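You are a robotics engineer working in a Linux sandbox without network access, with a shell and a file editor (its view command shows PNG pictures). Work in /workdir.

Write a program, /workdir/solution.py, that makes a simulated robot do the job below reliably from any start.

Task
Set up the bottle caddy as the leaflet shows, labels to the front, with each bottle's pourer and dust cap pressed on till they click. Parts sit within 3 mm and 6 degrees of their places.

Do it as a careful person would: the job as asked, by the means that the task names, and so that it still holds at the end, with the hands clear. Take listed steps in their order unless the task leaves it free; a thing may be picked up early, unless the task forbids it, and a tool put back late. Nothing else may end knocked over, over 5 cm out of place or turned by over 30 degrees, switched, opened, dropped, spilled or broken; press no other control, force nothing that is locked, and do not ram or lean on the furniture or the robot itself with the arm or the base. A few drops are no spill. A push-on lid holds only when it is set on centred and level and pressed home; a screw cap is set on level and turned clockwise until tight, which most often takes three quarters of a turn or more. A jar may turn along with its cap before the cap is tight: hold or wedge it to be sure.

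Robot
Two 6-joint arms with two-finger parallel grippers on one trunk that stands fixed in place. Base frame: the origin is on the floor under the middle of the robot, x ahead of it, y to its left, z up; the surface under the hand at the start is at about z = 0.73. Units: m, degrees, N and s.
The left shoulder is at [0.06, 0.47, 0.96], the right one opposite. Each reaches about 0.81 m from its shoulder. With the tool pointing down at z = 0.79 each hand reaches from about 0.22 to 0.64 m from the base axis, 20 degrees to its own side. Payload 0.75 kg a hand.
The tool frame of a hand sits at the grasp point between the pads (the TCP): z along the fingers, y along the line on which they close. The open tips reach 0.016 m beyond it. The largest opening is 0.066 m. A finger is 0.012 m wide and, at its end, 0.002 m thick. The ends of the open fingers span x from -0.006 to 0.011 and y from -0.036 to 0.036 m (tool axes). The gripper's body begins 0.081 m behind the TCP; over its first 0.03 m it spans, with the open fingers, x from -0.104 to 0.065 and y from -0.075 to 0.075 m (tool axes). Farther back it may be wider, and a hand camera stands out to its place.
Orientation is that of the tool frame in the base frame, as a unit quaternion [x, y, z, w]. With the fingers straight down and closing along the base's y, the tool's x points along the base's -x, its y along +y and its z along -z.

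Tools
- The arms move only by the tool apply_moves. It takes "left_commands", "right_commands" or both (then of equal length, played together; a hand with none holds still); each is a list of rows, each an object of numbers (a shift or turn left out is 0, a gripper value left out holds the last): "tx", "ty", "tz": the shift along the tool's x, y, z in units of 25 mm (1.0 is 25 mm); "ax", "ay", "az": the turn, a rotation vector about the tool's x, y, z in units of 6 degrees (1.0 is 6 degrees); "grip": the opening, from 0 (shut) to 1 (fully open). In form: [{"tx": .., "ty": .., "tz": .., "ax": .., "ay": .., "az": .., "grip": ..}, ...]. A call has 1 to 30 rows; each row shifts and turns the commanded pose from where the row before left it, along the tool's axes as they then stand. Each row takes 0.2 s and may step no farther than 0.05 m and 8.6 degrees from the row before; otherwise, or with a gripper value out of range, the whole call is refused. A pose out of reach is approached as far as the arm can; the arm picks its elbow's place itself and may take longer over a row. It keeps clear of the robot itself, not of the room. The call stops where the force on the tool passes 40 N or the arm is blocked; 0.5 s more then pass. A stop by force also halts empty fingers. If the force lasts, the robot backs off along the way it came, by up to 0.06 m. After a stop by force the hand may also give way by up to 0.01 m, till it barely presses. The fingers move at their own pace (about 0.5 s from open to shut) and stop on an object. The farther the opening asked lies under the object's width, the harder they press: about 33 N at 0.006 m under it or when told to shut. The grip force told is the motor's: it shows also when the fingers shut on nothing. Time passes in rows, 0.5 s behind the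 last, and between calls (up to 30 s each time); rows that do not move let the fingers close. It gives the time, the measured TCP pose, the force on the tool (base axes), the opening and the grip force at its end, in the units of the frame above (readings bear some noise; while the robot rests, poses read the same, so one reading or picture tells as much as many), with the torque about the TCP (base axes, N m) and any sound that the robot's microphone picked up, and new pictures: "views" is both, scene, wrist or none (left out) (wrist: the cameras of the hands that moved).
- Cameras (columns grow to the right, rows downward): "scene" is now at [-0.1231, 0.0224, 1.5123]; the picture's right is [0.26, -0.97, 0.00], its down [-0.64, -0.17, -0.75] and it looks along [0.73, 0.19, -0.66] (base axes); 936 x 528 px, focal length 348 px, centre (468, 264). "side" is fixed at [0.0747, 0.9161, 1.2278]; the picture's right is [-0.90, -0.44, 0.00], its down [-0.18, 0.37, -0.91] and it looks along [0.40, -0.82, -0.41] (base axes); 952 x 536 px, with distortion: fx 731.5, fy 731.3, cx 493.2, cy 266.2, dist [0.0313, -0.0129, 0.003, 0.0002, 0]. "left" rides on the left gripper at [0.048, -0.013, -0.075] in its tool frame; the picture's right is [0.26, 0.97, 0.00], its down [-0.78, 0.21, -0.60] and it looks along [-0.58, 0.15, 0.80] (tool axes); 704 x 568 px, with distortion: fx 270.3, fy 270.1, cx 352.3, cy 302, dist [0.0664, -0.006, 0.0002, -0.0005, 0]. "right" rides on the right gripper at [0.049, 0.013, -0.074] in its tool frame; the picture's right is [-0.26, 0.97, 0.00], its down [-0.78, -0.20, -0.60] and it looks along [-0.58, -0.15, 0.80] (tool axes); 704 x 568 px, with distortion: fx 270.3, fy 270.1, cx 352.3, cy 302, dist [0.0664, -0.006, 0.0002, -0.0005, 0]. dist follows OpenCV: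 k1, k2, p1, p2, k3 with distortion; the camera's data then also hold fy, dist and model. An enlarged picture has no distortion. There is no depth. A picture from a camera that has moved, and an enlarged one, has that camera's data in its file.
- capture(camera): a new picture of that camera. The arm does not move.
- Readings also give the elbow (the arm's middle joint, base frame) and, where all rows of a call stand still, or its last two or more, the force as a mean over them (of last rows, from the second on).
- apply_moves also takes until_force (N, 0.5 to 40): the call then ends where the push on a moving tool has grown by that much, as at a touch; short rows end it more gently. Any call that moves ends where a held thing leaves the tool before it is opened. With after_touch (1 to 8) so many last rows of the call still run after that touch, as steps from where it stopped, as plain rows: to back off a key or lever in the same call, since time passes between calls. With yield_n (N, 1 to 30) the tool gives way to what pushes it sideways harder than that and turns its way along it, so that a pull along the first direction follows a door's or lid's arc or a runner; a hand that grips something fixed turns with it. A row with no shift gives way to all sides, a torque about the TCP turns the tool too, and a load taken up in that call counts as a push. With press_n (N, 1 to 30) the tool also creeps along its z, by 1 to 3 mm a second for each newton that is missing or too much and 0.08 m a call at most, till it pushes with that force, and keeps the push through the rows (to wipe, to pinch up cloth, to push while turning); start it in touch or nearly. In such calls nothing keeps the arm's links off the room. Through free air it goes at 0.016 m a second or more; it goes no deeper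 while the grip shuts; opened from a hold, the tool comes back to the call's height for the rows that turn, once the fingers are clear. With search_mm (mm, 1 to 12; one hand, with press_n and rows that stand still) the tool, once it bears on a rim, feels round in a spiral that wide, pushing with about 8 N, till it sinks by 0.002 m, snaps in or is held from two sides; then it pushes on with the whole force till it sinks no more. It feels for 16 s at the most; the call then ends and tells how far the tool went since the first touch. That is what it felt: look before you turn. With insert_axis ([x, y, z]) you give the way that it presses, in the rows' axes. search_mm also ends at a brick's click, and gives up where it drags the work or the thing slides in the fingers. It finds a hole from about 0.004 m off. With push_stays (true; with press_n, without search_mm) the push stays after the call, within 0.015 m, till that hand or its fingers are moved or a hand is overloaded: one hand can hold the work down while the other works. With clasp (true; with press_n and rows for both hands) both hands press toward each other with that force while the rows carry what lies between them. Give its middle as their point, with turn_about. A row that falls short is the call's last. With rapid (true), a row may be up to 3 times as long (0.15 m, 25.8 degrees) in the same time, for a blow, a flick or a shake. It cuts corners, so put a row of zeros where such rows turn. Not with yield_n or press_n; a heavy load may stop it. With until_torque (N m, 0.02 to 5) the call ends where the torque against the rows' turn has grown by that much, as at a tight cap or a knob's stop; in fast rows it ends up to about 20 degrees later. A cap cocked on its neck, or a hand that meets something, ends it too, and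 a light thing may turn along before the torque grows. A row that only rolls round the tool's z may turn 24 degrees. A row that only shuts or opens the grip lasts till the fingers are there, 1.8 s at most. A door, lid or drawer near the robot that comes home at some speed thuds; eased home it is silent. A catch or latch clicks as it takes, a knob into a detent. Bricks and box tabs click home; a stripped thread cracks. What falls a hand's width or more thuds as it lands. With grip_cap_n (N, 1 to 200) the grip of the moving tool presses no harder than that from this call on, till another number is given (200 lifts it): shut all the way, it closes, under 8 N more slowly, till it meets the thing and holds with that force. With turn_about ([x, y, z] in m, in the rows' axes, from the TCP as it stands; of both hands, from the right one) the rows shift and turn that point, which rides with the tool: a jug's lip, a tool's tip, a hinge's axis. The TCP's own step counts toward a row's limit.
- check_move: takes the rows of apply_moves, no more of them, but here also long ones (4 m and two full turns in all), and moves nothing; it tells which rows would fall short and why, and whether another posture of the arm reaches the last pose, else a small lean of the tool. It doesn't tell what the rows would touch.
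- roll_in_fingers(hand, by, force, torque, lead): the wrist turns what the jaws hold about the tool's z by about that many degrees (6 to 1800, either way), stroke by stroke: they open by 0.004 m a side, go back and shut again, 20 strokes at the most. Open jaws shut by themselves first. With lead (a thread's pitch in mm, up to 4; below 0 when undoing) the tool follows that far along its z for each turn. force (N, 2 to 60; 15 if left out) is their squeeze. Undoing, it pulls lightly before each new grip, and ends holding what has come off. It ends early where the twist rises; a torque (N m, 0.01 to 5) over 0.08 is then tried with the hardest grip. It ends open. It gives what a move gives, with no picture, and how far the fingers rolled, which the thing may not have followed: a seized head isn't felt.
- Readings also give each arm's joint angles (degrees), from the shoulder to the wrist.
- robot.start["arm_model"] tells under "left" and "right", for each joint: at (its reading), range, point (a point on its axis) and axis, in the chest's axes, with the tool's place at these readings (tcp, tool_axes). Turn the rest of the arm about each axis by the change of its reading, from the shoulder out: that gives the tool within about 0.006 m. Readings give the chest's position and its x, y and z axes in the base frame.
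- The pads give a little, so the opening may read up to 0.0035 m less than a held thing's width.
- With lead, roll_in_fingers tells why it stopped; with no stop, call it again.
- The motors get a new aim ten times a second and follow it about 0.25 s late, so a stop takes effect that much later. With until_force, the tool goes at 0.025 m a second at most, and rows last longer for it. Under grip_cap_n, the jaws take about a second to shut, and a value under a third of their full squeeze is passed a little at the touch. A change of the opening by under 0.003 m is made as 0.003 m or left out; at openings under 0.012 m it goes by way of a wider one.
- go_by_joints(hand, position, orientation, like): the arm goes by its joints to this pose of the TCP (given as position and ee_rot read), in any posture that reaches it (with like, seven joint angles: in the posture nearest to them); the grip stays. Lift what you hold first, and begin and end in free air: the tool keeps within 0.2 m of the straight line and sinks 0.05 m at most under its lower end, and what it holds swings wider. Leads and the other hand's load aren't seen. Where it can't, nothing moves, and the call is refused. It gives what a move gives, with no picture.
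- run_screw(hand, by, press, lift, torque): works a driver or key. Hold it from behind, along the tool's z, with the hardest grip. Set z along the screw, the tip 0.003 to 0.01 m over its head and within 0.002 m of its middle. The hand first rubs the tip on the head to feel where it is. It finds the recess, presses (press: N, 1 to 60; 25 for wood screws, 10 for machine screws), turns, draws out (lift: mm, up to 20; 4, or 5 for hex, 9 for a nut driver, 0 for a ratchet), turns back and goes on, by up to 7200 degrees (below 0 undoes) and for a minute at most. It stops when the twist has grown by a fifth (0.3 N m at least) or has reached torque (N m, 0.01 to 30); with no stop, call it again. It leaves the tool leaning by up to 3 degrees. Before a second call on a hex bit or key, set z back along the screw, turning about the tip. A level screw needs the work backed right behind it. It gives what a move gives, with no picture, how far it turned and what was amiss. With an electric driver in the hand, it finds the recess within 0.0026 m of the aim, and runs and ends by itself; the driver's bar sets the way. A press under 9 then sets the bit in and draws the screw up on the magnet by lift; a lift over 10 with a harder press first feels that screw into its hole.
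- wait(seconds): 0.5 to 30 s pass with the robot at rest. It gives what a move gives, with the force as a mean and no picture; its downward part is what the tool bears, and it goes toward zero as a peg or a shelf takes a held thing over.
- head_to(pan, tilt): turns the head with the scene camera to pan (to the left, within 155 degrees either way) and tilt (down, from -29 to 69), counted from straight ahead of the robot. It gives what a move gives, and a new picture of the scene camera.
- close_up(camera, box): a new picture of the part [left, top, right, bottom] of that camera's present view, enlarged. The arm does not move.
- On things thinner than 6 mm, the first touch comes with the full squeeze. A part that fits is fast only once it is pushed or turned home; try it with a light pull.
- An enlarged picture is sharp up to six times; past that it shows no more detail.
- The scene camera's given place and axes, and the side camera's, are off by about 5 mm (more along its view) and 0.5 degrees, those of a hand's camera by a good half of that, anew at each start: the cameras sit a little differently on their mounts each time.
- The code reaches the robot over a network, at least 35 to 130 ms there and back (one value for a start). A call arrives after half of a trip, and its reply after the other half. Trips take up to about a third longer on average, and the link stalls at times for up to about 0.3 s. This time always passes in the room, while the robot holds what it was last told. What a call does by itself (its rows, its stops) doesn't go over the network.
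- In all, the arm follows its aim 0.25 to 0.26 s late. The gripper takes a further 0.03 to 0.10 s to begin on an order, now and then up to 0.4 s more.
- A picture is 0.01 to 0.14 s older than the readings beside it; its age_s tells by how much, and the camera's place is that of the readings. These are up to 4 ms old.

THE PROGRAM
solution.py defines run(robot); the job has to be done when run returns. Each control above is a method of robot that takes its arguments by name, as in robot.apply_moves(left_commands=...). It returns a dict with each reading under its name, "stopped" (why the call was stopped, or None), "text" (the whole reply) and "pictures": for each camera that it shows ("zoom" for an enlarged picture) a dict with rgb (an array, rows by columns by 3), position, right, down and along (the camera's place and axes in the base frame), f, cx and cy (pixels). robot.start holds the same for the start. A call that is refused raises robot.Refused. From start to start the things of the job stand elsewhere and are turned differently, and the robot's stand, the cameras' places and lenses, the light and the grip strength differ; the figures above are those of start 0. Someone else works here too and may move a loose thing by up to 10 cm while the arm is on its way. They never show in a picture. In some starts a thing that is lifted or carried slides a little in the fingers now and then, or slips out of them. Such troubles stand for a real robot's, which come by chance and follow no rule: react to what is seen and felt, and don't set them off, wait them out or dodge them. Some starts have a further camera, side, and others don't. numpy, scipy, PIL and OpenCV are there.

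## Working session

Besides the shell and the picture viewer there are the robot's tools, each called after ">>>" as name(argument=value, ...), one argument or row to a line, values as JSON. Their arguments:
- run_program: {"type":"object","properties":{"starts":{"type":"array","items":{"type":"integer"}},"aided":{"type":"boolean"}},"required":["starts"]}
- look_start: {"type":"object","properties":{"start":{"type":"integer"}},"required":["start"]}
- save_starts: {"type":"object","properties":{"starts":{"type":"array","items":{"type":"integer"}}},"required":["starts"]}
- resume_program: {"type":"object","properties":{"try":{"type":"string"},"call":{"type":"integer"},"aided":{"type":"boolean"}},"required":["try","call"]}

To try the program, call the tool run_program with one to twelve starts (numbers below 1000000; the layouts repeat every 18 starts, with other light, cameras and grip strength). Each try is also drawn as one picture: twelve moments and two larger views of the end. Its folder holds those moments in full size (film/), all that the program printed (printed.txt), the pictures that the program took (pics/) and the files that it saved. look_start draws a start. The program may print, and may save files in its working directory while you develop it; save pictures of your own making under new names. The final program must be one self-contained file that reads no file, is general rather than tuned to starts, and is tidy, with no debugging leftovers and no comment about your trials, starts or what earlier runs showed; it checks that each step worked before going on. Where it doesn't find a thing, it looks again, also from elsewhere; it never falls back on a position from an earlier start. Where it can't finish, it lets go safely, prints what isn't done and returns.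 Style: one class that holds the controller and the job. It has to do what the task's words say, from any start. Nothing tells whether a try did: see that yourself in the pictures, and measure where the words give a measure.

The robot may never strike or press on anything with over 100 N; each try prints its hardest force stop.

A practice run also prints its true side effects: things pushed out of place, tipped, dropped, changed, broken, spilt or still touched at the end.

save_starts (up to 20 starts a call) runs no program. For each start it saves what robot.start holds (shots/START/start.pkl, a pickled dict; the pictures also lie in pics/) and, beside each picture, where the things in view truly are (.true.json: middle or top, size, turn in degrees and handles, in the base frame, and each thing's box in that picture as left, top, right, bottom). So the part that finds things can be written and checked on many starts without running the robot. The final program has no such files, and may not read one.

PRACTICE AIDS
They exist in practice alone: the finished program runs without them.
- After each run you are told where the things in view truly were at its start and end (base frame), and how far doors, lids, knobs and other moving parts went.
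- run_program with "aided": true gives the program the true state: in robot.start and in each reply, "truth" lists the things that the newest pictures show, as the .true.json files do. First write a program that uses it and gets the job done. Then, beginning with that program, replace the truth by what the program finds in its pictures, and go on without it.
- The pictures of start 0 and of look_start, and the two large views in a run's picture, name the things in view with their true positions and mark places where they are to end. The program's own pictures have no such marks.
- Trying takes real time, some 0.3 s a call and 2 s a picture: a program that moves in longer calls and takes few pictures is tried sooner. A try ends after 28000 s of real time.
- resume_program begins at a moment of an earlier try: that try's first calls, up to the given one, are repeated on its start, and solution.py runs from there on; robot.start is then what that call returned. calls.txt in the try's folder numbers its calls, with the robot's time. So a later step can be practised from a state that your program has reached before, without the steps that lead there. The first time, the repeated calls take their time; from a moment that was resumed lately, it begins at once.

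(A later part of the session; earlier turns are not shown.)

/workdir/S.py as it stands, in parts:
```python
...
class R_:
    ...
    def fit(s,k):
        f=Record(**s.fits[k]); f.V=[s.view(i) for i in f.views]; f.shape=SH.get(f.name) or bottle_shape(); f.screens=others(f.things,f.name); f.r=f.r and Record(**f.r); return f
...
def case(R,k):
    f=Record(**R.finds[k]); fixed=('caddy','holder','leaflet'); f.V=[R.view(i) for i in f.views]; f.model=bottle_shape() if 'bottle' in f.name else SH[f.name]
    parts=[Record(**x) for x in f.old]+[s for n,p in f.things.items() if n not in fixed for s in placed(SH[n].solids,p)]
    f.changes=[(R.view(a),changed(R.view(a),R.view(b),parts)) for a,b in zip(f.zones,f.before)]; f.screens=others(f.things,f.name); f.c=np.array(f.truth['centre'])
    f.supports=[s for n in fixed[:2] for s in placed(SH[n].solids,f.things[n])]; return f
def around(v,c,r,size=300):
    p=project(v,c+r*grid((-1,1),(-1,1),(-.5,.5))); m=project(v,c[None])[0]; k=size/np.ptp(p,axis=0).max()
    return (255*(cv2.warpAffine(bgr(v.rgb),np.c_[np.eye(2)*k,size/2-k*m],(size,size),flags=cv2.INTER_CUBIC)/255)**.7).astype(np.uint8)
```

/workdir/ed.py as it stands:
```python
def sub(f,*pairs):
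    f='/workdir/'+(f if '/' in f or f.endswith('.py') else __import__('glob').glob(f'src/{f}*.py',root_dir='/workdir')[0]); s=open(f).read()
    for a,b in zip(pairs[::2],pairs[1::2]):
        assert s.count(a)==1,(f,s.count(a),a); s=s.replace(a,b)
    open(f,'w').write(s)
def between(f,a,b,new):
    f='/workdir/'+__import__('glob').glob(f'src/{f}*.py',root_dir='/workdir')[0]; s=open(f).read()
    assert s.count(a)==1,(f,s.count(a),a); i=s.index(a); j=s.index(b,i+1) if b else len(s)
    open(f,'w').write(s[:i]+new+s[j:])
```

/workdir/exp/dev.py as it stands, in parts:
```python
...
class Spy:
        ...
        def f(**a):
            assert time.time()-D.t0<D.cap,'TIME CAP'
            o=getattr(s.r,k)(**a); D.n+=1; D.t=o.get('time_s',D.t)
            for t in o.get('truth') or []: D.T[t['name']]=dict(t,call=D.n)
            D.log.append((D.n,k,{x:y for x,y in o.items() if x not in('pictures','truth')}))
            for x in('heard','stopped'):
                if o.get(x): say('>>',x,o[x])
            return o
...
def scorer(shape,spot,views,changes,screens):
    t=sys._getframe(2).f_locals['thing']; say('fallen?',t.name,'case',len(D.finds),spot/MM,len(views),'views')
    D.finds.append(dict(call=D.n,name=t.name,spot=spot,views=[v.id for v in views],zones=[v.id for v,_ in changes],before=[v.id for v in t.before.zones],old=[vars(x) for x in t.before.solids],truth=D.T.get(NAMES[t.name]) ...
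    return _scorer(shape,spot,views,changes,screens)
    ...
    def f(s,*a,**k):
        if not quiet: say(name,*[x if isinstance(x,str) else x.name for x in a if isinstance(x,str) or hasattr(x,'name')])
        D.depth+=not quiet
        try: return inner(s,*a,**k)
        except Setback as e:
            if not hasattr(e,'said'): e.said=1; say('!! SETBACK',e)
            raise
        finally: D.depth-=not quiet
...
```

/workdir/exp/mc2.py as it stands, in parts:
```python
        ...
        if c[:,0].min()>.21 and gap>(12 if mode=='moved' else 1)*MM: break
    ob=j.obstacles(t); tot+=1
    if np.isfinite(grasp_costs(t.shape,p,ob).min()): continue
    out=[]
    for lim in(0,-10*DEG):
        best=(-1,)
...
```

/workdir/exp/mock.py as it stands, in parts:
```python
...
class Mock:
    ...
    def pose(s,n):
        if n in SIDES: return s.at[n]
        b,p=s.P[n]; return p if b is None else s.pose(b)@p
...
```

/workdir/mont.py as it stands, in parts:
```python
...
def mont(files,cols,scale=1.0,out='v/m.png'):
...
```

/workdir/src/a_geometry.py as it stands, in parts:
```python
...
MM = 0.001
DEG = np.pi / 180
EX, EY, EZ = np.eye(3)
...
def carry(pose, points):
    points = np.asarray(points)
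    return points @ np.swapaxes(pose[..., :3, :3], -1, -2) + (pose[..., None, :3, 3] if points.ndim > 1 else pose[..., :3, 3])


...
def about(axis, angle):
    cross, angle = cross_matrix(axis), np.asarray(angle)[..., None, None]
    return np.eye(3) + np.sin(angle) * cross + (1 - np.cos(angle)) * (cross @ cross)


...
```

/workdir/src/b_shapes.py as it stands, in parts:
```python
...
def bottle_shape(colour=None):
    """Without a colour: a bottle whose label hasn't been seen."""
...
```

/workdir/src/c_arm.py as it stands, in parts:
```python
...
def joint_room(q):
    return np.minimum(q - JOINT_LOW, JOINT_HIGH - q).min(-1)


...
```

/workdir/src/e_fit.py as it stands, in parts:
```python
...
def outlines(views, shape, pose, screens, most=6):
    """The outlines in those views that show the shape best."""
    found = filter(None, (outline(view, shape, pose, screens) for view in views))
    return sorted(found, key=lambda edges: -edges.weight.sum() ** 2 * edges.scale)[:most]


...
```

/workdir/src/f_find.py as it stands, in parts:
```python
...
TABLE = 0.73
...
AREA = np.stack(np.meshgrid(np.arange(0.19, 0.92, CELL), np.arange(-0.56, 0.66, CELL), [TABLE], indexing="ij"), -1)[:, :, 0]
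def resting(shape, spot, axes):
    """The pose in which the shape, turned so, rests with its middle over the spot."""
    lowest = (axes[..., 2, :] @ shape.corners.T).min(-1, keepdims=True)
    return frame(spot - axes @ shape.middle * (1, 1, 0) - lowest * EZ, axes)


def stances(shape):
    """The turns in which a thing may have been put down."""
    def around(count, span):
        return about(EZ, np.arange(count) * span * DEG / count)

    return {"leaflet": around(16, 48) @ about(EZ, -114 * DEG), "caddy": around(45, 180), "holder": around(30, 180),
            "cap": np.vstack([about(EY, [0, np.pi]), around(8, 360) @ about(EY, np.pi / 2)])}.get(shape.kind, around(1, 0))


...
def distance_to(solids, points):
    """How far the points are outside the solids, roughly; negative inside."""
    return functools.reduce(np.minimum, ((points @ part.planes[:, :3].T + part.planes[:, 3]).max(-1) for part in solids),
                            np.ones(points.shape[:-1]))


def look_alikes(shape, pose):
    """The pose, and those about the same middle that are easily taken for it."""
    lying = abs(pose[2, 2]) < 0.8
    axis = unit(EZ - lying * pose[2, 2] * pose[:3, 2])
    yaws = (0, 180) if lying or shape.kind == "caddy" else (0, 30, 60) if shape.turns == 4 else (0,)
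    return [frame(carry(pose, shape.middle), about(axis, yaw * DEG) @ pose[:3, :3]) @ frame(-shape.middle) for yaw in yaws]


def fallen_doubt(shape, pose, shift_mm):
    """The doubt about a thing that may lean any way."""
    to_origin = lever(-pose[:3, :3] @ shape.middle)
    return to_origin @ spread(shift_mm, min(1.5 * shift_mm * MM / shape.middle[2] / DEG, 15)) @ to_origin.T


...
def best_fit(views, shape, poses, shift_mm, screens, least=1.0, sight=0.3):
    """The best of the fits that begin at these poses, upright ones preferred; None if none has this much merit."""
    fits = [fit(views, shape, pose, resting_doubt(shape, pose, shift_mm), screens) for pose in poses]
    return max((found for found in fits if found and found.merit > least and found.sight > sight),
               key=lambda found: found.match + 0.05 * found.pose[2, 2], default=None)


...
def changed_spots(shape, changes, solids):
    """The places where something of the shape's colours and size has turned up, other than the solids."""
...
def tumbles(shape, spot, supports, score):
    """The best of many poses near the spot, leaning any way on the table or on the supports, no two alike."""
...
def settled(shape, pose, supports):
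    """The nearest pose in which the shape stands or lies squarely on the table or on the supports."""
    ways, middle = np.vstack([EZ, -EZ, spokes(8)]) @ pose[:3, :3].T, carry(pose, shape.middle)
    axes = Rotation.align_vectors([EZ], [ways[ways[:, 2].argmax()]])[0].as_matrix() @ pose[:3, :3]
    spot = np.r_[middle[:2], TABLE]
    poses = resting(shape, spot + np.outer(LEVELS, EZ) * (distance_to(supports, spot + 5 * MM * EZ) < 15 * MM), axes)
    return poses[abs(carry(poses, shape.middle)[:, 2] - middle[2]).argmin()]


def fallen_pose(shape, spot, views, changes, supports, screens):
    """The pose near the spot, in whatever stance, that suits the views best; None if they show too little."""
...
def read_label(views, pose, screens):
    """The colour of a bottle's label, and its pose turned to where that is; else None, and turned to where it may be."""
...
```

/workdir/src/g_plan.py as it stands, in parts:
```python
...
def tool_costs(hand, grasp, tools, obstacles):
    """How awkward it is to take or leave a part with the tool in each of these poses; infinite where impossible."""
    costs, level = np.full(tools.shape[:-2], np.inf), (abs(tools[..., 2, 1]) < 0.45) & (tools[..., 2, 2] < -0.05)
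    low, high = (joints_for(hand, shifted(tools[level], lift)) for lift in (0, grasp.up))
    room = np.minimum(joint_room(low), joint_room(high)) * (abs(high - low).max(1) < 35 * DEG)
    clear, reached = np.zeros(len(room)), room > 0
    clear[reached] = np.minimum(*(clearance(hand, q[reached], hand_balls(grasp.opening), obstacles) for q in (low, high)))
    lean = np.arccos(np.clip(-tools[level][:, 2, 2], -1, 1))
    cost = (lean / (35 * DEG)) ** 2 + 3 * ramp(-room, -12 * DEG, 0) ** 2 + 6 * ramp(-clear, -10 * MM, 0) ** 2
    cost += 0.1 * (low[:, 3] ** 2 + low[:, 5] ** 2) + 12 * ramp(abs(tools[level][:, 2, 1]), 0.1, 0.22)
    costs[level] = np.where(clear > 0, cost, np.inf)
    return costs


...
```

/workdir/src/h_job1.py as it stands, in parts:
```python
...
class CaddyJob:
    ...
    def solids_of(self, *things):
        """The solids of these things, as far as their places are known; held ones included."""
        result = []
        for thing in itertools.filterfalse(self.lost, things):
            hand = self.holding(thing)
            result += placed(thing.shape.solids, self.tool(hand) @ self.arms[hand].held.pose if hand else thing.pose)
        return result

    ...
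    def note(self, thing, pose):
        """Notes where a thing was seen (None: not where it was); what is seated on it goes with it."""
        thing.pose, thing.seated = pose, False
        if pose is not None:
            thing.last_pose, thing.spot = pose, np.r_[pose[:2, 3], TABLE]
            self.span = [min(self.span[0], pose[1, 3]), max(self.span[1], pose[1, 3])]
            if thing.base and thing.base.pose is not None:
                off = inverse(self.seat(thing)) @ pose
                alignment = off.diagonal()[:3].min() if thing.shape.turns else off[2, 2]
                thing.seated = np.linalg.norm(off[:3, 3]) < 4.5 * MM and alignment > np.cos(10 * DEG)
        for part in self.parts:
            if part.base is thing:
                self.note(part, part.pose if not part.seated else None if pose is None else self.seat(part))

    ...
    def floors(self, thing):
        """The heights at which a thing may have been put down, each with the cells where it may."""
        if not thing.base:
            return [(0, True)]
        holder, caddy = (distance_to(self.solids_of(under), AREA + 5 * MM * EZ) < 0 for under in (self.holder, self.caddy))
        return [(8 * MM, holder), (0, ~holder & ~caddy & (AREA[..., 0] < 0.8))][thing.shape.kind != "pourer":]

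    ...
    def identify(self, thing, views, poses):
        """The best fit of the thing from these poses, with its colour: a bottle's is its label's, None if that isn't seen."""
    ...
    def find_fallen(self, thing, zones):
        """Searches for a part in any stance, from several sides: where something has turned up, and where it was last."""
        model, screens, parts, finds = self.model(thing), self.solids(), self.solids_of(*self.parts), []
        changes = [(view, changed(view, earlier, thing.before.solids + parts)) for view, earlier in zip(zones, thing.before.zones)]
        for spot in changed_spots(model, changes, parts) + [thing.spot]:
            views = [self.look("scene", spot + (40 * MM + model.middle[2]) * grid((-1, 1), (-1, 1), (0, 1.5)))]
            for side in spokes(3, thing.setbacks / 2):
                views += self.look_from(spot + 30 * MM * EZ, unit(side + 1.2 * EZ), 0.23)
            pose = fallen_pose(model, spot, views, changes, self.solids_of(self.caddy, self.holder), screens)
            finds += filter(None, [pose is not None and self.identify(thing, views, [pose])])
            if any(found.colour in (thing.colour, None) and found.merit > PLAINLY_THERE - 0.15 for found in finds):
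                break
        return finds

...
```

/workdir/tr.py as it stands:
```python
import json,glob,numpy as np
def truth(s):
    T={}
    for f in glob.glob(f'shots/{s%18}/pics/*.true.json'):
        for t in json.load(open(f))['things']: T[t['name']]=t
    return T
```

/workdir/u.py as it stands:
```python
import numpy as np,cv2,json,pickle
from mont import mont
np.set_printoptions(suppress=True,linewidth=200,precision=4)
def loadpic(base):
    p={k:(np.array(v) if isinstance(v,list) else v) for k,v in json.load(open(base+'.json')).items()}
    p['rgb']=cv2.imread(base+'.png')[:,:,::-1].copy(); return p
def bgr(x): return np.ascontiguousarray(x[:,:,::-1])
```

```bash
cd /workdir && cat > /tmp/e.py <<'E'
from ed import *
sub('g_','''    clear, reached = np.zeros(len(room)), room > 0
''','''    clear, reached = np.full(len(room), -np.inf), (room > -2.5 * DEG) & (abs(high - low).max(1) < 35 * DEG)
''','''    room = np.minimum(joint_room(low), joint_room(high)) * (abs(high - low).max(1) < 35 * DEG)
''','''    room = np.minimum(joint_room(low), joint_room(high))
''','''    costs[level] = np.where(clear > 0, cost, np.inf)
''','''    costs[level] = np.where(clear > -2.5 * MM, cost + 5 * np.maximum(-np.minimum(room / DEG, clear / MM), 0), np.inf)
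''','''with the tool in each of these poses; infinite where impossible."""''','''with the tool in each of these poses; infinite where impossible.

    Using up the allowances in the joints' ranges and around the hand is the last resort."""''')
E
PYTHONPATH=. python3 /tmp/e.py; sed -i 's/    ob=j.obstacles(t); tot+=1/    j.note(t,p); ob=j.obstacles(t); tot+=1/; s/for lim in(0,-10\*DEG)/for lim in(-2.5*DEG,)/' exp/mc2.py; ./py exp/mc2.py moved 600 1; ./py exp/mc2.py fallen 250 1
```

```text
7 green cap [ 760. -178.] r758 gap 99 ['unreached']
4 yellow cap [ 721. -106.] r755 gap 28 ['unreached']
2 green cap [ 789. -339.] r741 gap 95 ['unreached']
2 green cap [ 762. -272.] r730 gap 33 ['unreached']
5 green cap [ 766. -280.] r732 gap 103 ['unreached']
11 green cap [ 778. -182.] r774 gap 93 ['unreached']
7 green cap [ 743. -119.] r768 gap 40 ['unreached']
16 green cap [ 768. -225.] r749 gap 56 ['unreached']
3 green capL [ 716. -210.] r705 gap 27 ['-7 r leaflet/finger']
2 green cap [ 813. -308.] r770 gap 61 ['unreached']
10 of 600
2 yellow bottleL [603. 146.] r632 gap 23 ['-5 l red bottle/body']
17 yellow bottleL [615. 242.] r600 gap 2 ['-12 l green bottle/body']
2 yellow bottleL [608. 161.] r629 gap 23 ['-7 l red bottle/body']
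10 yellow bottleL [640. 279.] r610 gap 9 ['-9 l leaflet/finger']
4 of 250
```

```bash
cd /workdir && cat exp/fb.py; cat > exp/t3.py <<'E'
from S import *
ims=[]
for run,k in(('021_start161',0),('021_start167',0)):
    R=R_(run); f=case(R,k); print(f.truth['centre'],f.truth['yaw'],f.truth['tilt'],f.spot)
    ims+=[around(v,f.c,.075,300) for v in f.V]
mont(ims,4,1,'v/a.png')
E
./py exp/t3.py
```

```text
from S import *
import sys,time
for run in sys.argv[1:]:
    run,*ks=run.split(':'); R=R_(run); seen=[]
    for k in (map(int,ks) if ks else range(len(R.finds))):
        f=case(R,k); d=np.linalg.norm((f.spot-f.c)[:2]); key=(f.name,*np.round(f.spot,2),*np.round(f.c,2))
        if key in seen or d>.11 and not ks: continue
        seen.append(key); t0=time.time(); p=fallen_pose(f.model,f.spot,f.V,f.changes,f.supports,f.screens); x=fit(f.V,f.model,p,fallen_doubt(f.model,p,2),f.screens)
        print(run[-3:],k,f.name,'d%.0f z%.0f tilt%.0f'%(d/MM,f.c[2]/MM,f.truth['tilt']),len(f.V),'v: %s %.0f m%.2f t%.2f'%(np.round((carry(x.pose,f.model.middle)-f.c)/MM).astype(int),np.arccos(x.pose[2,2])/DEG,x.match,x.tint),read_label(f.V,x.pose,f.screens)[0] if f.model.turns else '','%.0fs'%(time.time()-t0),flush=True); R.c={}
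[0.576, 0.345, 0.753] -167.0 90 [0.57  0.316 0.73 ]
[0.476, 0.447, 0.753] -63.0 90 [0.478 0.428 0.73 ]
```

View /workdir/v/a.png

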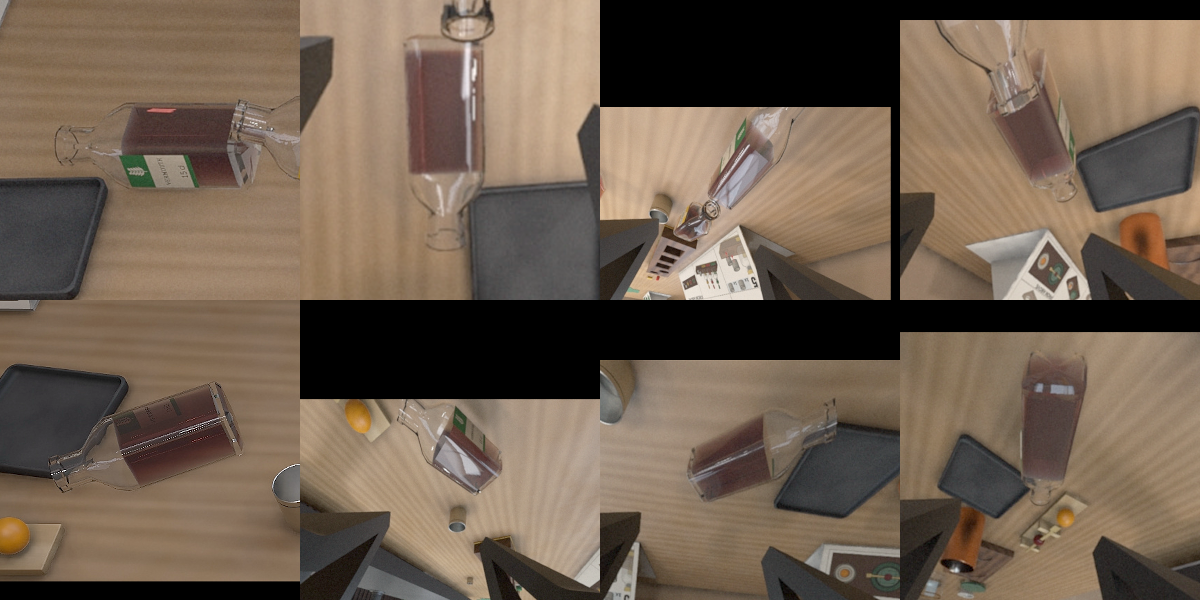

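```bash
cd /workdir && cat src/e_fit.py | sed -n 1,177p; cat > exp/t4.py <<'E'
from S import *
import sys
for a in sys.argv[1:]:
    run,k=a.split(':'); R=R_(run); f=case(R,int(k)); sh=f.model; score=scorer(sh,f.spot,f.V,f.changes,f.screens)
    P=resting(sh,np.r_[f.c[:2],TABLE],about(EZ,np.arange(24)*15*DEG)@about(EY,np.pi/2))
    x=max(filter(None,(fit(f.V,sh,p,fallen_doubt(sh,p,4),f.screens) for p in P)),key=lambda x:x.match-20*np.linalg.norm(carry(x.pose,sh.middle)-f.c)+.5*score(x.pose))
    def d(p): return '%s ang %.0f'%(((carry(p,sh.middle)-f.c)/MM).round(),np.arccos(min(1,p[:3,2]@x.pose[:3,2]))/DEG)
    print(a,'true fit',d(x.pose),x.pose[:3,2].round(2),'m %.2f t %.2f merit %.2f score %.2f'%(x.match,x.tint,x.merit,score(x.pose)))
    for i,p in enumerate(tumbles(sh,f.spot,f.supports,score)):
        y=fit(f.V,sh,p,fallen_doubt(sh,p,6),f.screens)
        if y and (i<3 or y.match+.5*score(y.pose)>x.match+.5*score(x.pose)-.08 or p[:3,2]@x.pose[:3,2]>.95): print(' ',i,d(p),'s %.2f'%score(p),'->',d(y.pose),'m %.2f t %.2f s %.2f'%(y.match,y.tint,score(y.pose)))
E
./py exp/t4.py 021_start161:0 021_start161:10 021_start167:0
```

```text
# ---------------------------------------------------------------- fitting shapes to pictures

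WOOD = np.array([0.8, 0.63, 0.49])


def ramp(value, low, high):
    return np.clip((value - low) / (high - low), 0, 1)


def likeness(balanced, colour):
    """How much each pixel looks like the colour; for ANY, its brightness and two hues (all logarithmic)."""
    r, g, b = cv2.split(np.log(balanced + 0.05))
    light, redder, yellower = (r + g) / 2, r - g, g - b
    return {ANY: lambda: cv2.merge([light, 1.5 * redder, yellower]),
            GREEN: lambda: ramp(-redder, -0.05, 0.45) * ramp(yellower, -0.05, 0.15),
            RED: lambda: ramp(redder - 0.7 * np.maximum(yellower, 0), 0.2, 0.8),
            YELLOW: lambda: ramp(yellower - abs(redder), 0.12, 0.6) * ramp(redder, -0.1, 0.05),
            WINE: lambda: np.maximum(ramp(-g, 0.8, 1.25) * ramp(redder, 0.03, 0.15) * ramp(-yellower, -0.55, -0.35),
                                     0.6 * ramp(-g, 0.4, 0.65) * ramp(-yellower, -0.1, 0)),
            DARK: lambda: ramp(-g - 2 * yellower, 0.1, 0.4) * ramp(redder, 0.04, 0.12),
            GREY: lambda: ramp(-abs(r - b), -0.3, -0.16) * ramp(light, -1.7, -1.3),
            PAPER: lambda: ramp(light, -1.35, -0.95) * ramp(-redder, -0.36, -0.24) * ramp(-abs(yellower - 0.25), -0.3, -0.17),
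            WHITE: lambda: ramp(-abs(r - b), -0.34, -0.2) * ramp(light, -0.6, -0.3)}[colour]()


def sample(image, pixels):
    return cv2.remap(image, pixels.astype(np.float32), None, cv2.INTER_LINEAR, borderMode=cv2.BORDER_REPLICATE)


def colour_at(view, colour, pixels, grain=1.0):
    """The likeness to the colour at rows of pixels, in a picture coarsened to this grain."""
    size, flat = np.array(view.rgb.shape[1::-1]), pixels.reshape(-1, 2)
    low = np.clip(flat.min(0) - 3 * grain, 0, size - 3 * grain).astype(int)
    high = np.clip(flat.max(0) + 4 * grain, low + 2 * grain, size).astype(int)
    patch = cv2.resize(view.rgb[low[1]:high[1], low[0]:high[0]], None, None, 1 / grain, 1 / grain, cv2.INTER_AREA)
    balanced = cv2.GaussianBlur(patch.astype(np.float32), (0, 0), 0.8) / view.white.astype(np.float32)
    return sample(likeness(balanced, colour), (pixels - low + 0.5) / grain - 0.5)


def hidden(eye, points, solids, margin, own=False):
    """Which points lie in or behind one of the solids; a thing's own solids hide only what is behind them."""
    result, ways = np.zeros(len(points), bool), (points - eye).T
    for planes in (part.planes for part in solids):
        slope = planes[:, :3] @ ways + 1e-12
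        crossing = (margin - planes[:, :3] @ eye - planes[:, 3])[:, None] / slope
        enter, leave = np.where(slope < 0, crossing, 0).max(0), np.where(slope > 0, crossing, 9).min(0)
        result |= (enter < np.minimum(leave, 1)) & (leave < (1 if own else np.inf))
    return result


def in_frame(view, pixels):
    return ((pixels > 3) & (pixels < np.array(view.rgb.shape[1::-1]) - 4)).all(-1)


def in_sight(view, points, screens):
    inside = in_frame(view, project(view, points))
    if inside.any():
        inside[inside] = ~hidden(view.pose[:3, 3], points[inside], view.screens + screens, 0.7 * MM)
    return inside


def outline(view, shape, pose, screens):
    """The edge samples that the view shows, with their pixels, outward normals and motion per step of the pose."""
    eye = carry(inverse(pose), view.pose[:3, 3])
    rows = shape.edges
    first, second = (((eye - rows[:, :3]) * rows[:, k:k + 3]).sum(1) > 0 for k in (6, 9))
    rows = rows[np.choose(rows[:, 12].astype(int), [first ^ second, first | second, first])]
    rows = rows[~hidden(eye, rows[:, :3], shape.solids, 0.3 * MM, own=True)]
    seen = rows[in_sight(view, carry(pose, rows[:, :3]), screens)]
    if len(seen) < 15:
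        return None
    points = carry(pose, seen[:, :3])
    pixels = project(view, points)
    by_shift = np.stack([(project(view, points + 1e-5 * axis) - pixels) / 1e-5 for axis in np.eye(3)], 2)
    along, out = (np.einsum("nij,nj->ni", by_shift, v @ pose[:3, :3].T)
                  for v in (seen[:, 3:6], seen[:, 6:9] * (seen[:, 12:13] != FROM_FRONT) + seen[:, 9:12]))
    normals = unit(along[:, ::-1] * (1, -1))
    normals *= np.where((normals * out).sum(1, keepdims=True) < 0, -1, 1)
    scale = np.linalg.norm(by_shift, axis=(1, 2)) / np.sqrt(2)
    return Record(view=view, pixels=pixels, normals=normals, colour=seen[:, 13].astype(int), scale=np.median(scale),
                  motion=np.concatenate([by_shift, np.cross((points - pose[:3, 3])[:, None], by_shift)], 2),
                  weight=seen[:, 14] * np.linalg.norm(along, axis=1) / scale, share=len(seen) / len(rows))


def outlines(views, shape, pose, screens, most=6):
    """The outlines in those views that show the shape best."""
    found = filter(None, (outline(view, shape, pose, screens) for view in views))
    return sorted(found, key=lambda edges: -edges.weight.sum() ** 2 * edges.scale)[:most]


def edge_strength(edges, pixels, reach):
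    """How clearly each sample lies on an edge of its kind; pixels holds rows of positions for all samples."""
    strength = np.zeros(pixels.shape[:2], np.float32)
    for colour in np.unique(edges.colour):
        part = edges.colour == colour
        sides = np.vstack([pixels[:, part] + side * reach * edges.normals[part] for side in (-1, 1)])
        step = np.subtract(*np.split(colour_at(edges.view, colour, sides, max(1, reach / 2)), 2))
        strength[:, part] = np.sqrt(np.einsum("ijk,ijk->ij", step, step)) if colour == ANY else np.maximum(step, 0)
    return strength


def rough_fit(sights, pose, doubt):
    """Tries poses at random within the doubt (a covariance), narrowing down on the best."""
    root = np.linalg.cholesky(doubt + 1e-14 * np.eye(6))
    motion = np.vstack([edges.motion @ root / edges.scale for edges in sights])
    stretch = np.einsum("nij,nik->jk", motion, motion) / len(motion)
    coarsest = min(np.sqrt(np.trace(stretch)) / 2, np.ptp(sights[0].pixels, axis=0).min() / sights[0].scale / 5)
    finest = max(1.5 / sights[0].scale, 0.3 * MM)
    chance, best, width = np.random.default_rng(0), np.zeros((1, 6)), np.inf
    for reach in [finest * k for k in (8, 4, 2) if finest * k < coarsest] + [finest] * 2:
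        scatter = np.linalg.cholesky(np.linalg.inv(np.eye(6) + stretch / width ** 2))
        tries = np.vstack([best, best[chance.integers(len(best), size=400)] + chance.normal(size=(400, 6)) @ scatter.T])
        scores = []
        for edges in sights:
            moved = edges.pixels + np.tensordot(tries @ root.T, edges.motion, (1, 2))
            strength = edge_strength(edges, moved, np.clip(reach * edges.scale, 1, 40))
            scores.append(np.average(strength / (strength + 0.3), axis=1, weights=edges.weight))
        score = np.average(scores, axis=0, weights=[edges.share for edges in sights]) - 0.003 * (tries ** 2).sum(1)
        best, width = tries[np.argsort(-score)[:8]], 0.7 * reach
    return nudged(pose, root @ best[0])


def edge_peaks(edges, slack):
    """The edges that the picture has near each sample: how far out they lie (pixels) and how clear they are."""
    offsets = np.arange(-round(3 * slack) - 2, round(3 * slack) + 3.0)[:, None]
    profile = edge_strength(edges, edges.pixels + offsets[..., None] * edges.normals, 1)
    before, peak, after = profile[:-2], profile[1:-1], profile[2:]
    return (offsets[1:-1] + np.clip((after - before) / np.maximum(4 * peak - 2 * (before + after), 1e-6), -0.5, 0.5),
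            peak ** 2 / (peak ** 2 + 0.1 ** 2) * ((peak >= before) & (peak > after)))


def colour_match(views, tells, pose, screens):
    """How well the marks that are in sight have their colours."""
    tells = tells[tells[:, 4] > 0]
    points, values = carry(pose, tells[:, :3]), [[0.5]]
    for view in views:
        seen = in_sight(view, points, screens)
        values += [colour_at(view, int(colour), project(view, points[seen & (tells[:, 3] == colour)])[None], 2)[0]
                   for colour in np.unique(tells[seen, 3])]
    return np.concatenate(values).mean()


def fit(views, shape, expected, doubt, screens):
    """Fits a shape's edges to the views. Gives the pose, the doubt that is left, how well the edges match (0 to 1)
    and how much of them is in sight (1 for each whole view); None if too little is."""
    sights = outlines(views, shape, expected, screens)
    if not sights:
        return None
    pose, belief = rough_fit(sights, expected, doubt), np.linalg.inv(doubt + 1e-14 * np.eye(6))
    for ease in (2.5, 1.7, 1.3, 1, 1):
        sights = outlines([edges.view for edges in sights], shape, pose, screens)
        if not sights:
            return None
        for edges in sights:
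            edges.slack = ease * np.hypot(0.8, 0.3 * MM * edges.scale)
            edges.spot, edges.clarity = edge_peaks(edges, edges.slack)
            edges.noise = spread(0.25 + 0.7 * np.linalg.norm(edges.view.pose[:3, 3] - pose[:3, 3]), 0.1)
        step = np.zeros(6)
        for _ in range(4):
            stiffness, force = belief.copy(), -belief @ difference(pose, expected)
            for edges in sights:
                slope = np.einsum("ni,nij->nj", edges.normals, edges.motion)
                vote = edges.clarity * np.exp(-0.5 * ((edges.spot - slope @ step) / edges.slack) ** 2)
                target, found = (vote * edges.spot).sum(0) / (vote.sum(0) + 1e-9), vote.sum(0) / (vote.sum(0) + 0.15)
                weighted = slope.T * found * edges.weight / edges.slack ** 2 * min(1, 30 / edges.weight.sum())
                weighted = np.linalg.solve(np.eye(6) + weighted @ slope @ edges.noise, weighted)
                stiffness, force = stiffness + weighted @ slope, force + weighted @ target
                edges.match = np.average(vote.max(0), weights=edges.weight)
            step = np.linalg.solve(stiffness, force)
        pose = nudged(pose, step)
    shares = [edges.share for edges in sights]
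    match = np.average([edges.match for edges in sights], weights=shares)
    tint = colour_match([edges.view for edges in sights], shape.marks, pose, screens)
    return Record(pose=pose, doubt=np.linalg.inv((stiffness + stiffness.T) / 2), sight=max(shares), match=match, tint=tint,
                  merit=min(match / shape.least_match, tint / (0.2 if shape.kind in ("bottle", "measure") else 0.49)))
021_start161:0 true fit [ 4.  0. -3.] ang 0 [ 0.02  1.   -0.04] m 0.41 t 0.71 merit 0.98 score 0.60
  0 [  7. -51.   7.] ang 178 s 0.92 -> [ -3. -49.   0.] ang 164 m 0.30 t 0.49 s 0.75
  1 [4. 7. 7.] ang 5 s 0.90 -> [ 9. -3. -2.] ang 10 m 0.39 t 0.79 s 0.67
  2 [ 12. -49.   7.] ang 158 s 0.89 -> [  9. -45.  -4.] ang 175 m 0.29 t 0.59 s 0.82
  3 [12.  3.  2.] ang 15 s 0.87 -> [ 4. -8. -3.] ang 2 m 0.32 t 0.72 s 0.71
  4 [-4.  5.  4.] ang 25 s 0.86 -> [ 8.  1. -7.] ang 12 m 0.30 t 0.70 s 0.73
  5 [ -3. -44.   8.] ang 164 s 0.86 -> [  4. -43.  -1.] ang 175 m 0.29 t 0.62 s 0.75
  6 [  1. -45.   3.] ang 163 s 0.84 -> [  5. -48.  -4.] ang 173 m 0.38 t 0.58 s 0.74
  8 [ 7. -1. 18.] ang 14 s 0.84 -> [-3. -5. 11.] ang 7 m 0.34 t 0.65 s 0.67
  11 [ -7. -41.  14.] ang 145 s 0.84 -> [ -2. -45.   3.] ang 166 m 0.25 t 0.60 s 0.79
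  14 [ 3. -1. 14.] ang 21 s 0.82 -> [ 4. -3. -2.] ang 3 m 0.46 t 0.72 s 0.77
  15 [ -3. -52.  10.] ang 157 s 0.81 -> [ -1. -52.   3.] ang 165 m 0.28 t 0.49 s 0.84
  17 [ -5. -43.   0.] ang 148 s 0.80 -> [ -0. -51.  -2.] ang 164 m 0.29 t 0.52 s 0.72
  20 [  -6. -117.   20.] ang 19 s 0.79 -> [  -9. -131.   13.] ang 21 m 0.43 t 0.57 s 0.54
  24 [-14. -33.  46.] ang 121 s 0.79 -> [ -5. -33.  32.] ang 132 m 0.26 t 0.62 s 0.78
021_start161:10 true fit [ 4. -4. -2.] ang 0 [0.   1.   0.01] m 0.48 t 0.75 merit 1.14 score 0.62
  0 [  9. -51.   7.] ang 164 s 0.95 -> [  8. -47.  -1.] ang 178 m 0.22 t 0.67 s 0.87
  1 [  2. -56.   6.] ang 176 s 0.93 -> [ -5. -57.  10.] ang 177 m 0.19 t 0.49 s 0.79
  2 [-1.  1. 12.] ang 10 s 0.91 -> [ 8. -2. -3.] ang 5 m 0.46 t 0.75 s 0.79
  3 [12.  6.  7.] ang 11 s 0.91 -> [ 7. -3. -1.] ang 2 m 0.41 t 0.78 s 0.77
021_start167:0 true fit [ 3.  3. -1.] ang 0 [-0.44  0.9   0.03] m 0.43 t 0.80 merit 1.02 score 0.69
  0 [ 24. -39.   5.] ang 170 s 0.85 -> [ 24. -30.  -4.] ang 179 m 0.20 t 0.75 s 0.71
  1 [0. 8. 2.] ang 2 s 0.84 -> [ 3.  3. -1.] ang 1 m 0.45 t 0.80 s 0.78
  2 [ 18. -40.  17.] ang 162 s 0.82 -> [ 21. -32.   6.] ang 162 m 0.16 t 0.77 s 0.77
  4 [-7.  1.  7.] ang 17 s 0.82 -> [ 3.  4. -1.] ang 9 m 0.34 t 0.79 s 0.78
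  11 [ 6. 20.  3.] ang 13 s 0.76 -> [ 5.  0. -0.] ang 1 m 0.42 t 0.80 s 0.76
  16 [10.  7. 17.] ang 18 s 0.75 -> [ 5. -1.  0.] ang 1 m 0.42 t 0.79 s 0.64
  24 [ 2.  7. 14.] ang 11 s 0.73 -> [ 4.  0. -0.] ang 1 m 0.42 t 0.79 s 0.67
```

```bash
cd /workdir && cat > exp/t5.py <<'E'
from S import *
import sys
OUT=[]
for run in sorted(glob.glob('runs/019*')+glob.glob('runs/021*'))[int(sys.argv[1])::2]:
    R=R_(run[5:]); seen=[]
    for k,ff in enumerate(R.finds):
        if 'bottle' not in ff['name']: continue
        key=(*np.round(ff['spot'],2),)
        if seen.count(key)>1: continue
        seen.append(key); f=case(R,k); sh=f.model
        p=fallen_pose(sh,f.spot,f.V,f.changes,f.supports,f.screens)
        x=p is not None and best_fit(f.V,sh,[p],6,f.screens,least=0)
        if x:
            c,q=read_label(f.V,x.pose,f.screens); y=c and best_fit(f.V,bottle_shape(c),look_alikes(bottle_shape(c),q),2,f.screens,least=0); m=carry(x.pose,sh.middle)
            print(run[-3:],k,'spot%3.0f err%3.0f off%3.0f tilt%3.0f m%.2f t%.2f sh%.1f s%.2f'%(np.linalg.norm((f.spot-f.c)[:2])/MM,np.linalg.norm(m-f.c)/MM,np.linalg.norm((m-f.spot)[:2])/MM,np.arccos(x.pose[2,2])/DEG,x.match,x.tint,sum(e.share for e in outlines(f.V,sh,x.pose,f.screens)),scorer(sh,f.spot,f.V,f.changes,f.screens)(x.pose)),c or'',y and '%.2f'%y.match or'',flush=True)
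            OUT.append((run[5:],k,x.pose,np.linalg.norm(m-f.c)))
        R.c={}
pickle.dump(OUT,open(f'/tmp/t5_{sys.argv[1]}.pkl','wb'))
E
./py exp/t5.py 0 > /tmp/o0 & ./py exp/t5.py 1 > /tmp/o1; wait; cat /tmp/o0 /tmp/o1
```

```text
Still running in the background as job /tmp/bash_jobs.1000/137355ce4d55 (pid 4054).
```

```bash
cd /workdir && wc -l /tmp/o0 /tmp/o1; cat /tmp/o0 /tmp/o1 | sed 's/err */err /; s/spot */spot /' | awk '$6<15' | cut -d' ' -f1,2,6- ; echo; cat /tmp/o0 /tmp/o1 | sed 's/err */err /; s/spot */spot /' | awk '$6>=15 && ($4<90 || $0~/m0\.(3[6-9]|[4-9])/)' | cut -d' ' -f1,2,4,6- | head -50
```

```text
  39 /tmp/o0
  48 /tmp/o1
  87 total
136 0 2 off  1 tilt  0 m0.44 t0.80 sh4.0 s0.66  
136 1 3 off 25 tilt 32 m0.48 t0.83 sh3.7 s0.57  
136 3 2 off  3 tilt  0 m0.50 t0.79 sh4.0 s0.61  
136 4 1 off  6 tilt  0 m0.55 t0.72 sh4.0 s0.80 3 0.55
136 5 3 off 11 tilt 90 m0.50 t0.50 sh4.0 s0.78 1 0.60
136 7 2 off 13 tilt 90 m0.48 t0.78 sh4.0 s0.84 1 0.46
136 8 2 off 11 tilt 90 m0.56 t0.68 sh4.0 s0.79 1 0.51
136 9 2 off  7 tilt  0 m0.52 t0.84 sh4.0 s0.71 1 0.58
150 0 11 off 32 tilt 85 m0.45 t0.27 sh3.9 s0.74 1 0.59
150 1 4 off109 tilt 90 m0.48 t0.37 sh4.0 s0.72 1 0.44
150 2 5 off 27 tilt 90 m0.43 t0.31 sh4.0 s0.76 1 0.53
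150 3 5 off109 tilt 90 m0.50 t0.41 sh3.9 s0.75 1 0.48
152 2 2 off  1 tilt  0 m0.52 t0.75 sh4.0 s0.62  
152 6 2 off  8 tilt  0 m0.48 t0.76 sh4.0 s0.84  
152 7 4 off132 tilt  3 m0.61 t0.67 sh3.2 s0.89  
152 9 1 off  8 tilt 90 m0.48 t0.47 sh3.6 s0.71  
152 10 1 off 93 tilt 89 m0.56 t0.70 sh2.9 s0.86  
152 11 2 off  4 tilt  0 m0.48 t0.74 sh4.0 s0.83  
152 13 2 off  2 tilt  0 m0.51 t0.75 sh4.0 s0.85  
152 16 1 off 10 tilt  0 m0.50 t0.72 sh4.0 s0.85 1 0.49
152 18 1 off 45 tilt  0 m0.56 t0.79 sh3.6 s0.61 2 0.47
152 19 2 off 15 tilt 88 m0.58 t0.60 sh3.7 s0.60  
160 0 1 off 15 tilt 90 m0.44 t0.47 sh3.5 s0.89 2 0.48
160 1 2 off 74 tilt 90 m0.44 t0.49 sh3.0 s0.92 2 0.44
162 0 4 off 13 tilt 93 m0.51 t0.62 sh4.0 s0.69 2 0.47
162 1 1 off 31 tilt 90 m0.47 t0.69 sh3.9 s0.68 2 0.47
162 2 3 off 16 tilt 90 m0.46 t0.38 sh4.0 s0.82 2 0.52
164 0 14 off  3 tilt 90 m0.49 t0.68 sh2.7 s0.61  
164 1 5 off 27 tilt 75 m0.52 t0.53 sh3.8 s0.63 3 0.49
164 2 4 off 16 tilt 90 m0.52 t0.63 sh3.8 s0.84 3 0.49
141 0 3 off 44 tilt 90 m0.54 t0.75 sh3.5 s0.56  
141 1 3 off 91 tilt 90 m0.49 t0.55 sh2.4 s0.54  
141 2 5 off 28 tilt 89 m0.47 t0.63 sh3.3 s0.91  
141 3 9 off 62 tilt 84 m0.41 t0.71 sh3.2 s0.86  
141 4 2 off  2 tilt  0 m0.51 t0.88 sh4.0 s0.59 2 0.51
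141 5 3 off 28 tilt 90 m0.43 t0.62 sh3.3 s0.89  
141 6 1 off 60 tilt 90 m0.48 t0.65 sh3.3 s0.91  
141 7 3 off 15 tilt 90 m0.48 t0.82 sh3.5 s0.72  
141 8 3 off 81 tilt 90 m0.44 t0.94 sh3.2 s0.75  
141 11 2 off  4 tilt  0 m0.51 t0.73 sh4.0 s0.63 1 0.55
141 13 5 off 63 tilt 87 m0.49 t0.71 sh3.2 s0.94  
151 0 8 off 25 tilt 90 m0.47 t0.68 sh4.0 s0.58 3 0.44
151 1 6 off 16 tilt 93 m0.46 t0.54 sh3.4 s0.68 2 0.44
151 2 5 off 37 tilt 90 m0.43 t0.71 sh3.4 s0.92 3 0.46
153 0 3 off 14 tilt 88 m0.51 t0.53 sh3.4 s0.58 1 0.53
153 1 4 off141 tilt109 m0.55 t0.67 sh2.1 s0.65 1 0.38
153 8 4 off 90 tilt 90 m0.44 t0.69 sh3.1 s0.54 1 0.40
161 0 6 off 28 tilt 90 m0.43 t0.72 sh3.3 s0.78 1 0.36
161 3 6 off 32 tilt 72 m0.51 t0.53 sh3.8 s0.74 3 0.38
161 5 6 off 30 tilt 72 m0.51 t0.45 sh3.9 s0.68 3 0.49
161 6 6 off 28 tilt 90 m0.44 t0.74 sh3.3 s0.80 1 0.36
161 9 6 off 21 tilt 90 m0.46 t0.70 sh3.9 s0.85 1 0.38
161 19 6 off 31 tilt 90 m0.45 t0.78 sh3.3 s0.80 1 0.37
161 22 6 off 38 tilt 90 m0.45 t0.70 sh4.0 s0.83 1 0.39
161 29 9 off 36 tilt 84 m0.35 t0.80 sh4.0 s0.76 1 0.34
161 33 6 off 26 tilt 89 m0.40 t0.73 sh4.0 s0.81 1 0.43
161 34 6 off 15 tilt 90 m0.42 t0.53 sh3.7 s0.82 1 0.41
161 35 6 off 25 tilt 90 m0.48 t0.49 sh3.5 s0.77 1 0.45
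163 0 5 off 21 tilt 87 m0.42 t0.66 sh3.7 s0.66 3 0.51
165 0 6 off 35 tilt  0 m0.47 t0.53 sh3.6 s0.43 3 0.48
167 0 5 off 22 tilt 89 m0.45 t0.79 sh3.7 s0.78 1 0.43
167 1 14 off130 tilt 10 m0.34 t0.65 sh2.9 s0.73  
167 2 4 off 44 tilt 87 m0.44 t0.80 sh3.4 s0.74 1 0.38
167 3 6 off 21 tilt 91 m0.48 t0.85 sh3.3 s0.65  
167 5 6 off 46 tilt 87 m0.37 t0.71 sh3.2 s0.81  
167 6 4 off 15 tilt 90 m0.43 t0.46 sh3.5 s0.69 1 0.44
167 7 6 off 51 tilt 92 m0.52 t0.52 sh3.8 s0.78 1 0.52

136 2 397 404 off  9 tilt  0 m0.56 t0.74 sh4.0 s0.81 3 0.57
152 0 436 431 off  7 tilt 90 m0.53 t0.56 sh3.9 s0.69  
152 1 423 433 off122 tilt 90 m0.51 t0.62 sh2.7 s0.67  
152 4 45 213 off171 tilt 82 m0.36 t0.74 sh2.1 s0.47  
152 8 142 100 off 63 tilt 92 m0.60 t0.62 sh3.2 s0.74  
152 12 188 153 off 46 tilt 90 m0.45 t0.61 sh3.3 s0.61  
152 15 64 155 off117 tilt  1 m0.49 t0.84 sh1.5 s0.76  
152 17 394 400 off127 tilt154 m0.90 t0.03 sh0.8 s0.58  
153 3 16 32 off 25 tilt150 m0.44 t0.96 sh1.0 s0.55  
153 5 16 26 off 39 tilt110 m0.37 t0.75 sh1.0 s0.60  
161 1 153 127 off 27 tilt 70 m0.55 t0.50 sh3.5 s0.72 3 0.54
161 2 142 37 off171 tilt103 m0.50 t0.48 sh1.4 s0.72  
161 18 145 43 off181 tilt105 m0.47 t0.58 sh2.1 s0.73  
161 25 145 35 off174 tilt119 m0.50 t0.51 sh2.3 s0.68  
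167 4 122 22 off125 tilt111 m0.44 t0.54 sh2.5 s0.38  
```

```bash
cd /workdir && cat > /tmp/e.py <<'E'
from ed import *
sub('e_','''    return Record(pose=pose, doubt=np.linalg.inv((stiffness + stiffness.T) / 2), sight=max(shares), match=match, tint=tint,
                  merit=min(match / shape.least_match, tint''','''    least_match = shape.least_match * (0.84 if shape.kind == "bottle" and pose[2, 2] < 0.8 else 1)
    return Record(pose=pose, doubt=np.linalg.inv((stiffness + stiffness.T) / 2), sight=max(shares), match=match, tint=tint,
                  merit=min(match / least_match, tint''')
sub('h_','''        """Searches for a part in any stance, from several sides: where something has turned up, and where it was last."""
''','''        """Searches for a part in any stance, from several sides: where something has turned up, and where it was last.

        A find far off the middle of the views only counts as a further spot to look at."""
''','''        for spot in changed_spots(model, changes, parts) + [thing.spot]:
''','''        spots = changed_spots(model, changes, parts) + [thing.spot]
        for spot in itertools.islice(spots, 6):
''','''            finds += filter(None, [pose is not None and self.identify(thing, views, [pose])])
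''','''            found = pose is not None and self.identify(thing, views, [pose])
            if found and np.linalg.norm(under(model, pose) - spot) < 70 * MM:
                finds.append(found)
            elif found:
                spots.append(under(model, pose))
''','thing.last_pose, thing.spot = pose, np.r_[pose[:2, 3], TABLE]','thing.last_pose, thing.spot = pose, under(thing.shape, pose)',
'''(distance_to(self.solids_of(under), AREA + 5 * MM * EZ) < 0 for under in (self.holder, self.caddy))''','''(distance_to(self.solids_of(base), AREA + 5 * MM * EZ) < 0 for base in (self.holder, self.caddy))''')
sub('f_','''def stances(shape):''','''def under(shape, pose):
    """The spot on the table under the shape's middle."""
    return np.r_[carry(pose, shape.middle)[:2], TABLE]


def stances(shape):''','''    spot = np.r_[middle[:2], TABLE]
''','''    spot = under(shape, pose)
''')
E
PYTHONPATH=. python3 /tmp/e.py; grep -n "\.doubt\|doubt=" src/*.py | cut -c1-150; grep -n "\bunder\b" src/*.py | cut -c1-120; awk '$1>=175 && $1<=230' runs/021_start163/log.txt | grep -v "land\|enter" | cut -c1-150 | grep -A22 "pick yellow"
```

```text
src/e_fit.py:177:    return Record(pose=pose, doubt=np.linalg.inv((stiffness + stiffness.T) / 2), sight=max(shares), match=match, tint=tint,
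src/f_find.py:17:def under(shape, pose):
src/f_find.py:18:    """The spot on the table under the shape's middle."""
src/f_find.py:196:    spot = under(shape, pose)
src/h_job1.py:155:        """Slides to the pose and trims the aim until a point that rides with the tool is straight ove
src/h_job1.py:233:            thing.last_pose, thing.spot = pose, under(thing.shape, pose)
src/h_job1.py:363:            if found and np.linalg.norm(under(model, pose) - spot) < 70 * MM:
src/h_job1.py:366:                spots.append(under(model, pose))
src/h_job1.py:588:        """Circles with a part that has caught on something, and twists a square one, until it sinks u
 197   522 pick yellow bottle
 202   535  fit#204 pick yellow bottle [-0.7 1.4 0.1 0.0 0.0 -0.5] m 0.53 t 0.95 s 1.00 true-fit [4.5 0.4 0.0] yaw -1 tilt 0
 202   535  fit#205 pick yellow bottle [-0.7 1.5 0.1 0.0 0.0 -0.7] m 0.54 t 0.94 s 1.00 true-fit [4.5 0.3 -0.0] yaw -1 tilt 0
 203   538  settle 1 [0.5 1.3 2.5] [-0.0 -0.0 0.2] tilt 36 q3 88
 206   542  settle 3 [-0.3 0.3 -0.2] [0.0 -0.3 0.6] tilt 36 q3 89
 207   543  shut 29.30 33.20
 207   543  !! SETBACK the fingers missed the yellow bottle
 207   543 back_off
 214   556 pick red bottle
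 218   566  fit#220 pick red bottle [-0.4 -0.1 0.1 0.0 0.0 -0.6] m 0.59 t 0.91 s 1.00 true-fit [4.2 0.2 0.7] yaw -1 tilt 0
 218   566  fit#221 pick red bottle [-0.4 -0.1 0.1 0.0 0.0 -0.6] m 0.60 t 0.91 s 1.00 true-fit [4.3 0.2 0.6] yaw -1 tilt 0
 219   569  settle 1 [-1.2 -0.5 0.3] [0.1 0.2 0.1] tilt 18 q3 103
 225   576  settle 6 [0.1 -0.5 -2.5] [-0.2 -0.7 0.1] tilt 18 q3 104
 226   577  shut 26.00 33.40
 227   580 insert left
 230   585  fit#222 check_hold red bottle [-0.3 -0.4 -0.0 -0.2 0.1 1.2] m 0.53 t 0.81 s 1.00 true-fit [4.3 -0.4 0.7] yaw 0 tilt 1
 230   585  fit#223 check_hold red bottle [1.0 -2.3 0.8 -0.9 -0.4 0.2] m 0.61 t 0.82 s 1.00 true-fit [3.5 0.8 -0.1] yaw 1 tilt 1
 230   585  fit#224 check_hold red bottle [1.5 -2.7 2.1 -1.4 -1.0 0.1] m 0.52 t 0.81 s 1.00 true-fit [3.7 0.6 -1.5] yaw 1 tilt 1
 230   585  fit#225 line_up caddy [0.0 0.6 -0.1 -0.0 0.0 0.0] m 0.70 t 0.98 s 0.91 true-fit [5.2 0.0 -0.0] yaw 0 tilt 0
 230   585  fit#226 line_up caddy [0.0 0.7 -0.2 -0.0 0.0 0.0] m 0.69 t 0.98 s 0.91 true-fit [5.2 -0.1 -0.0] yaw 0 tilt 0
```

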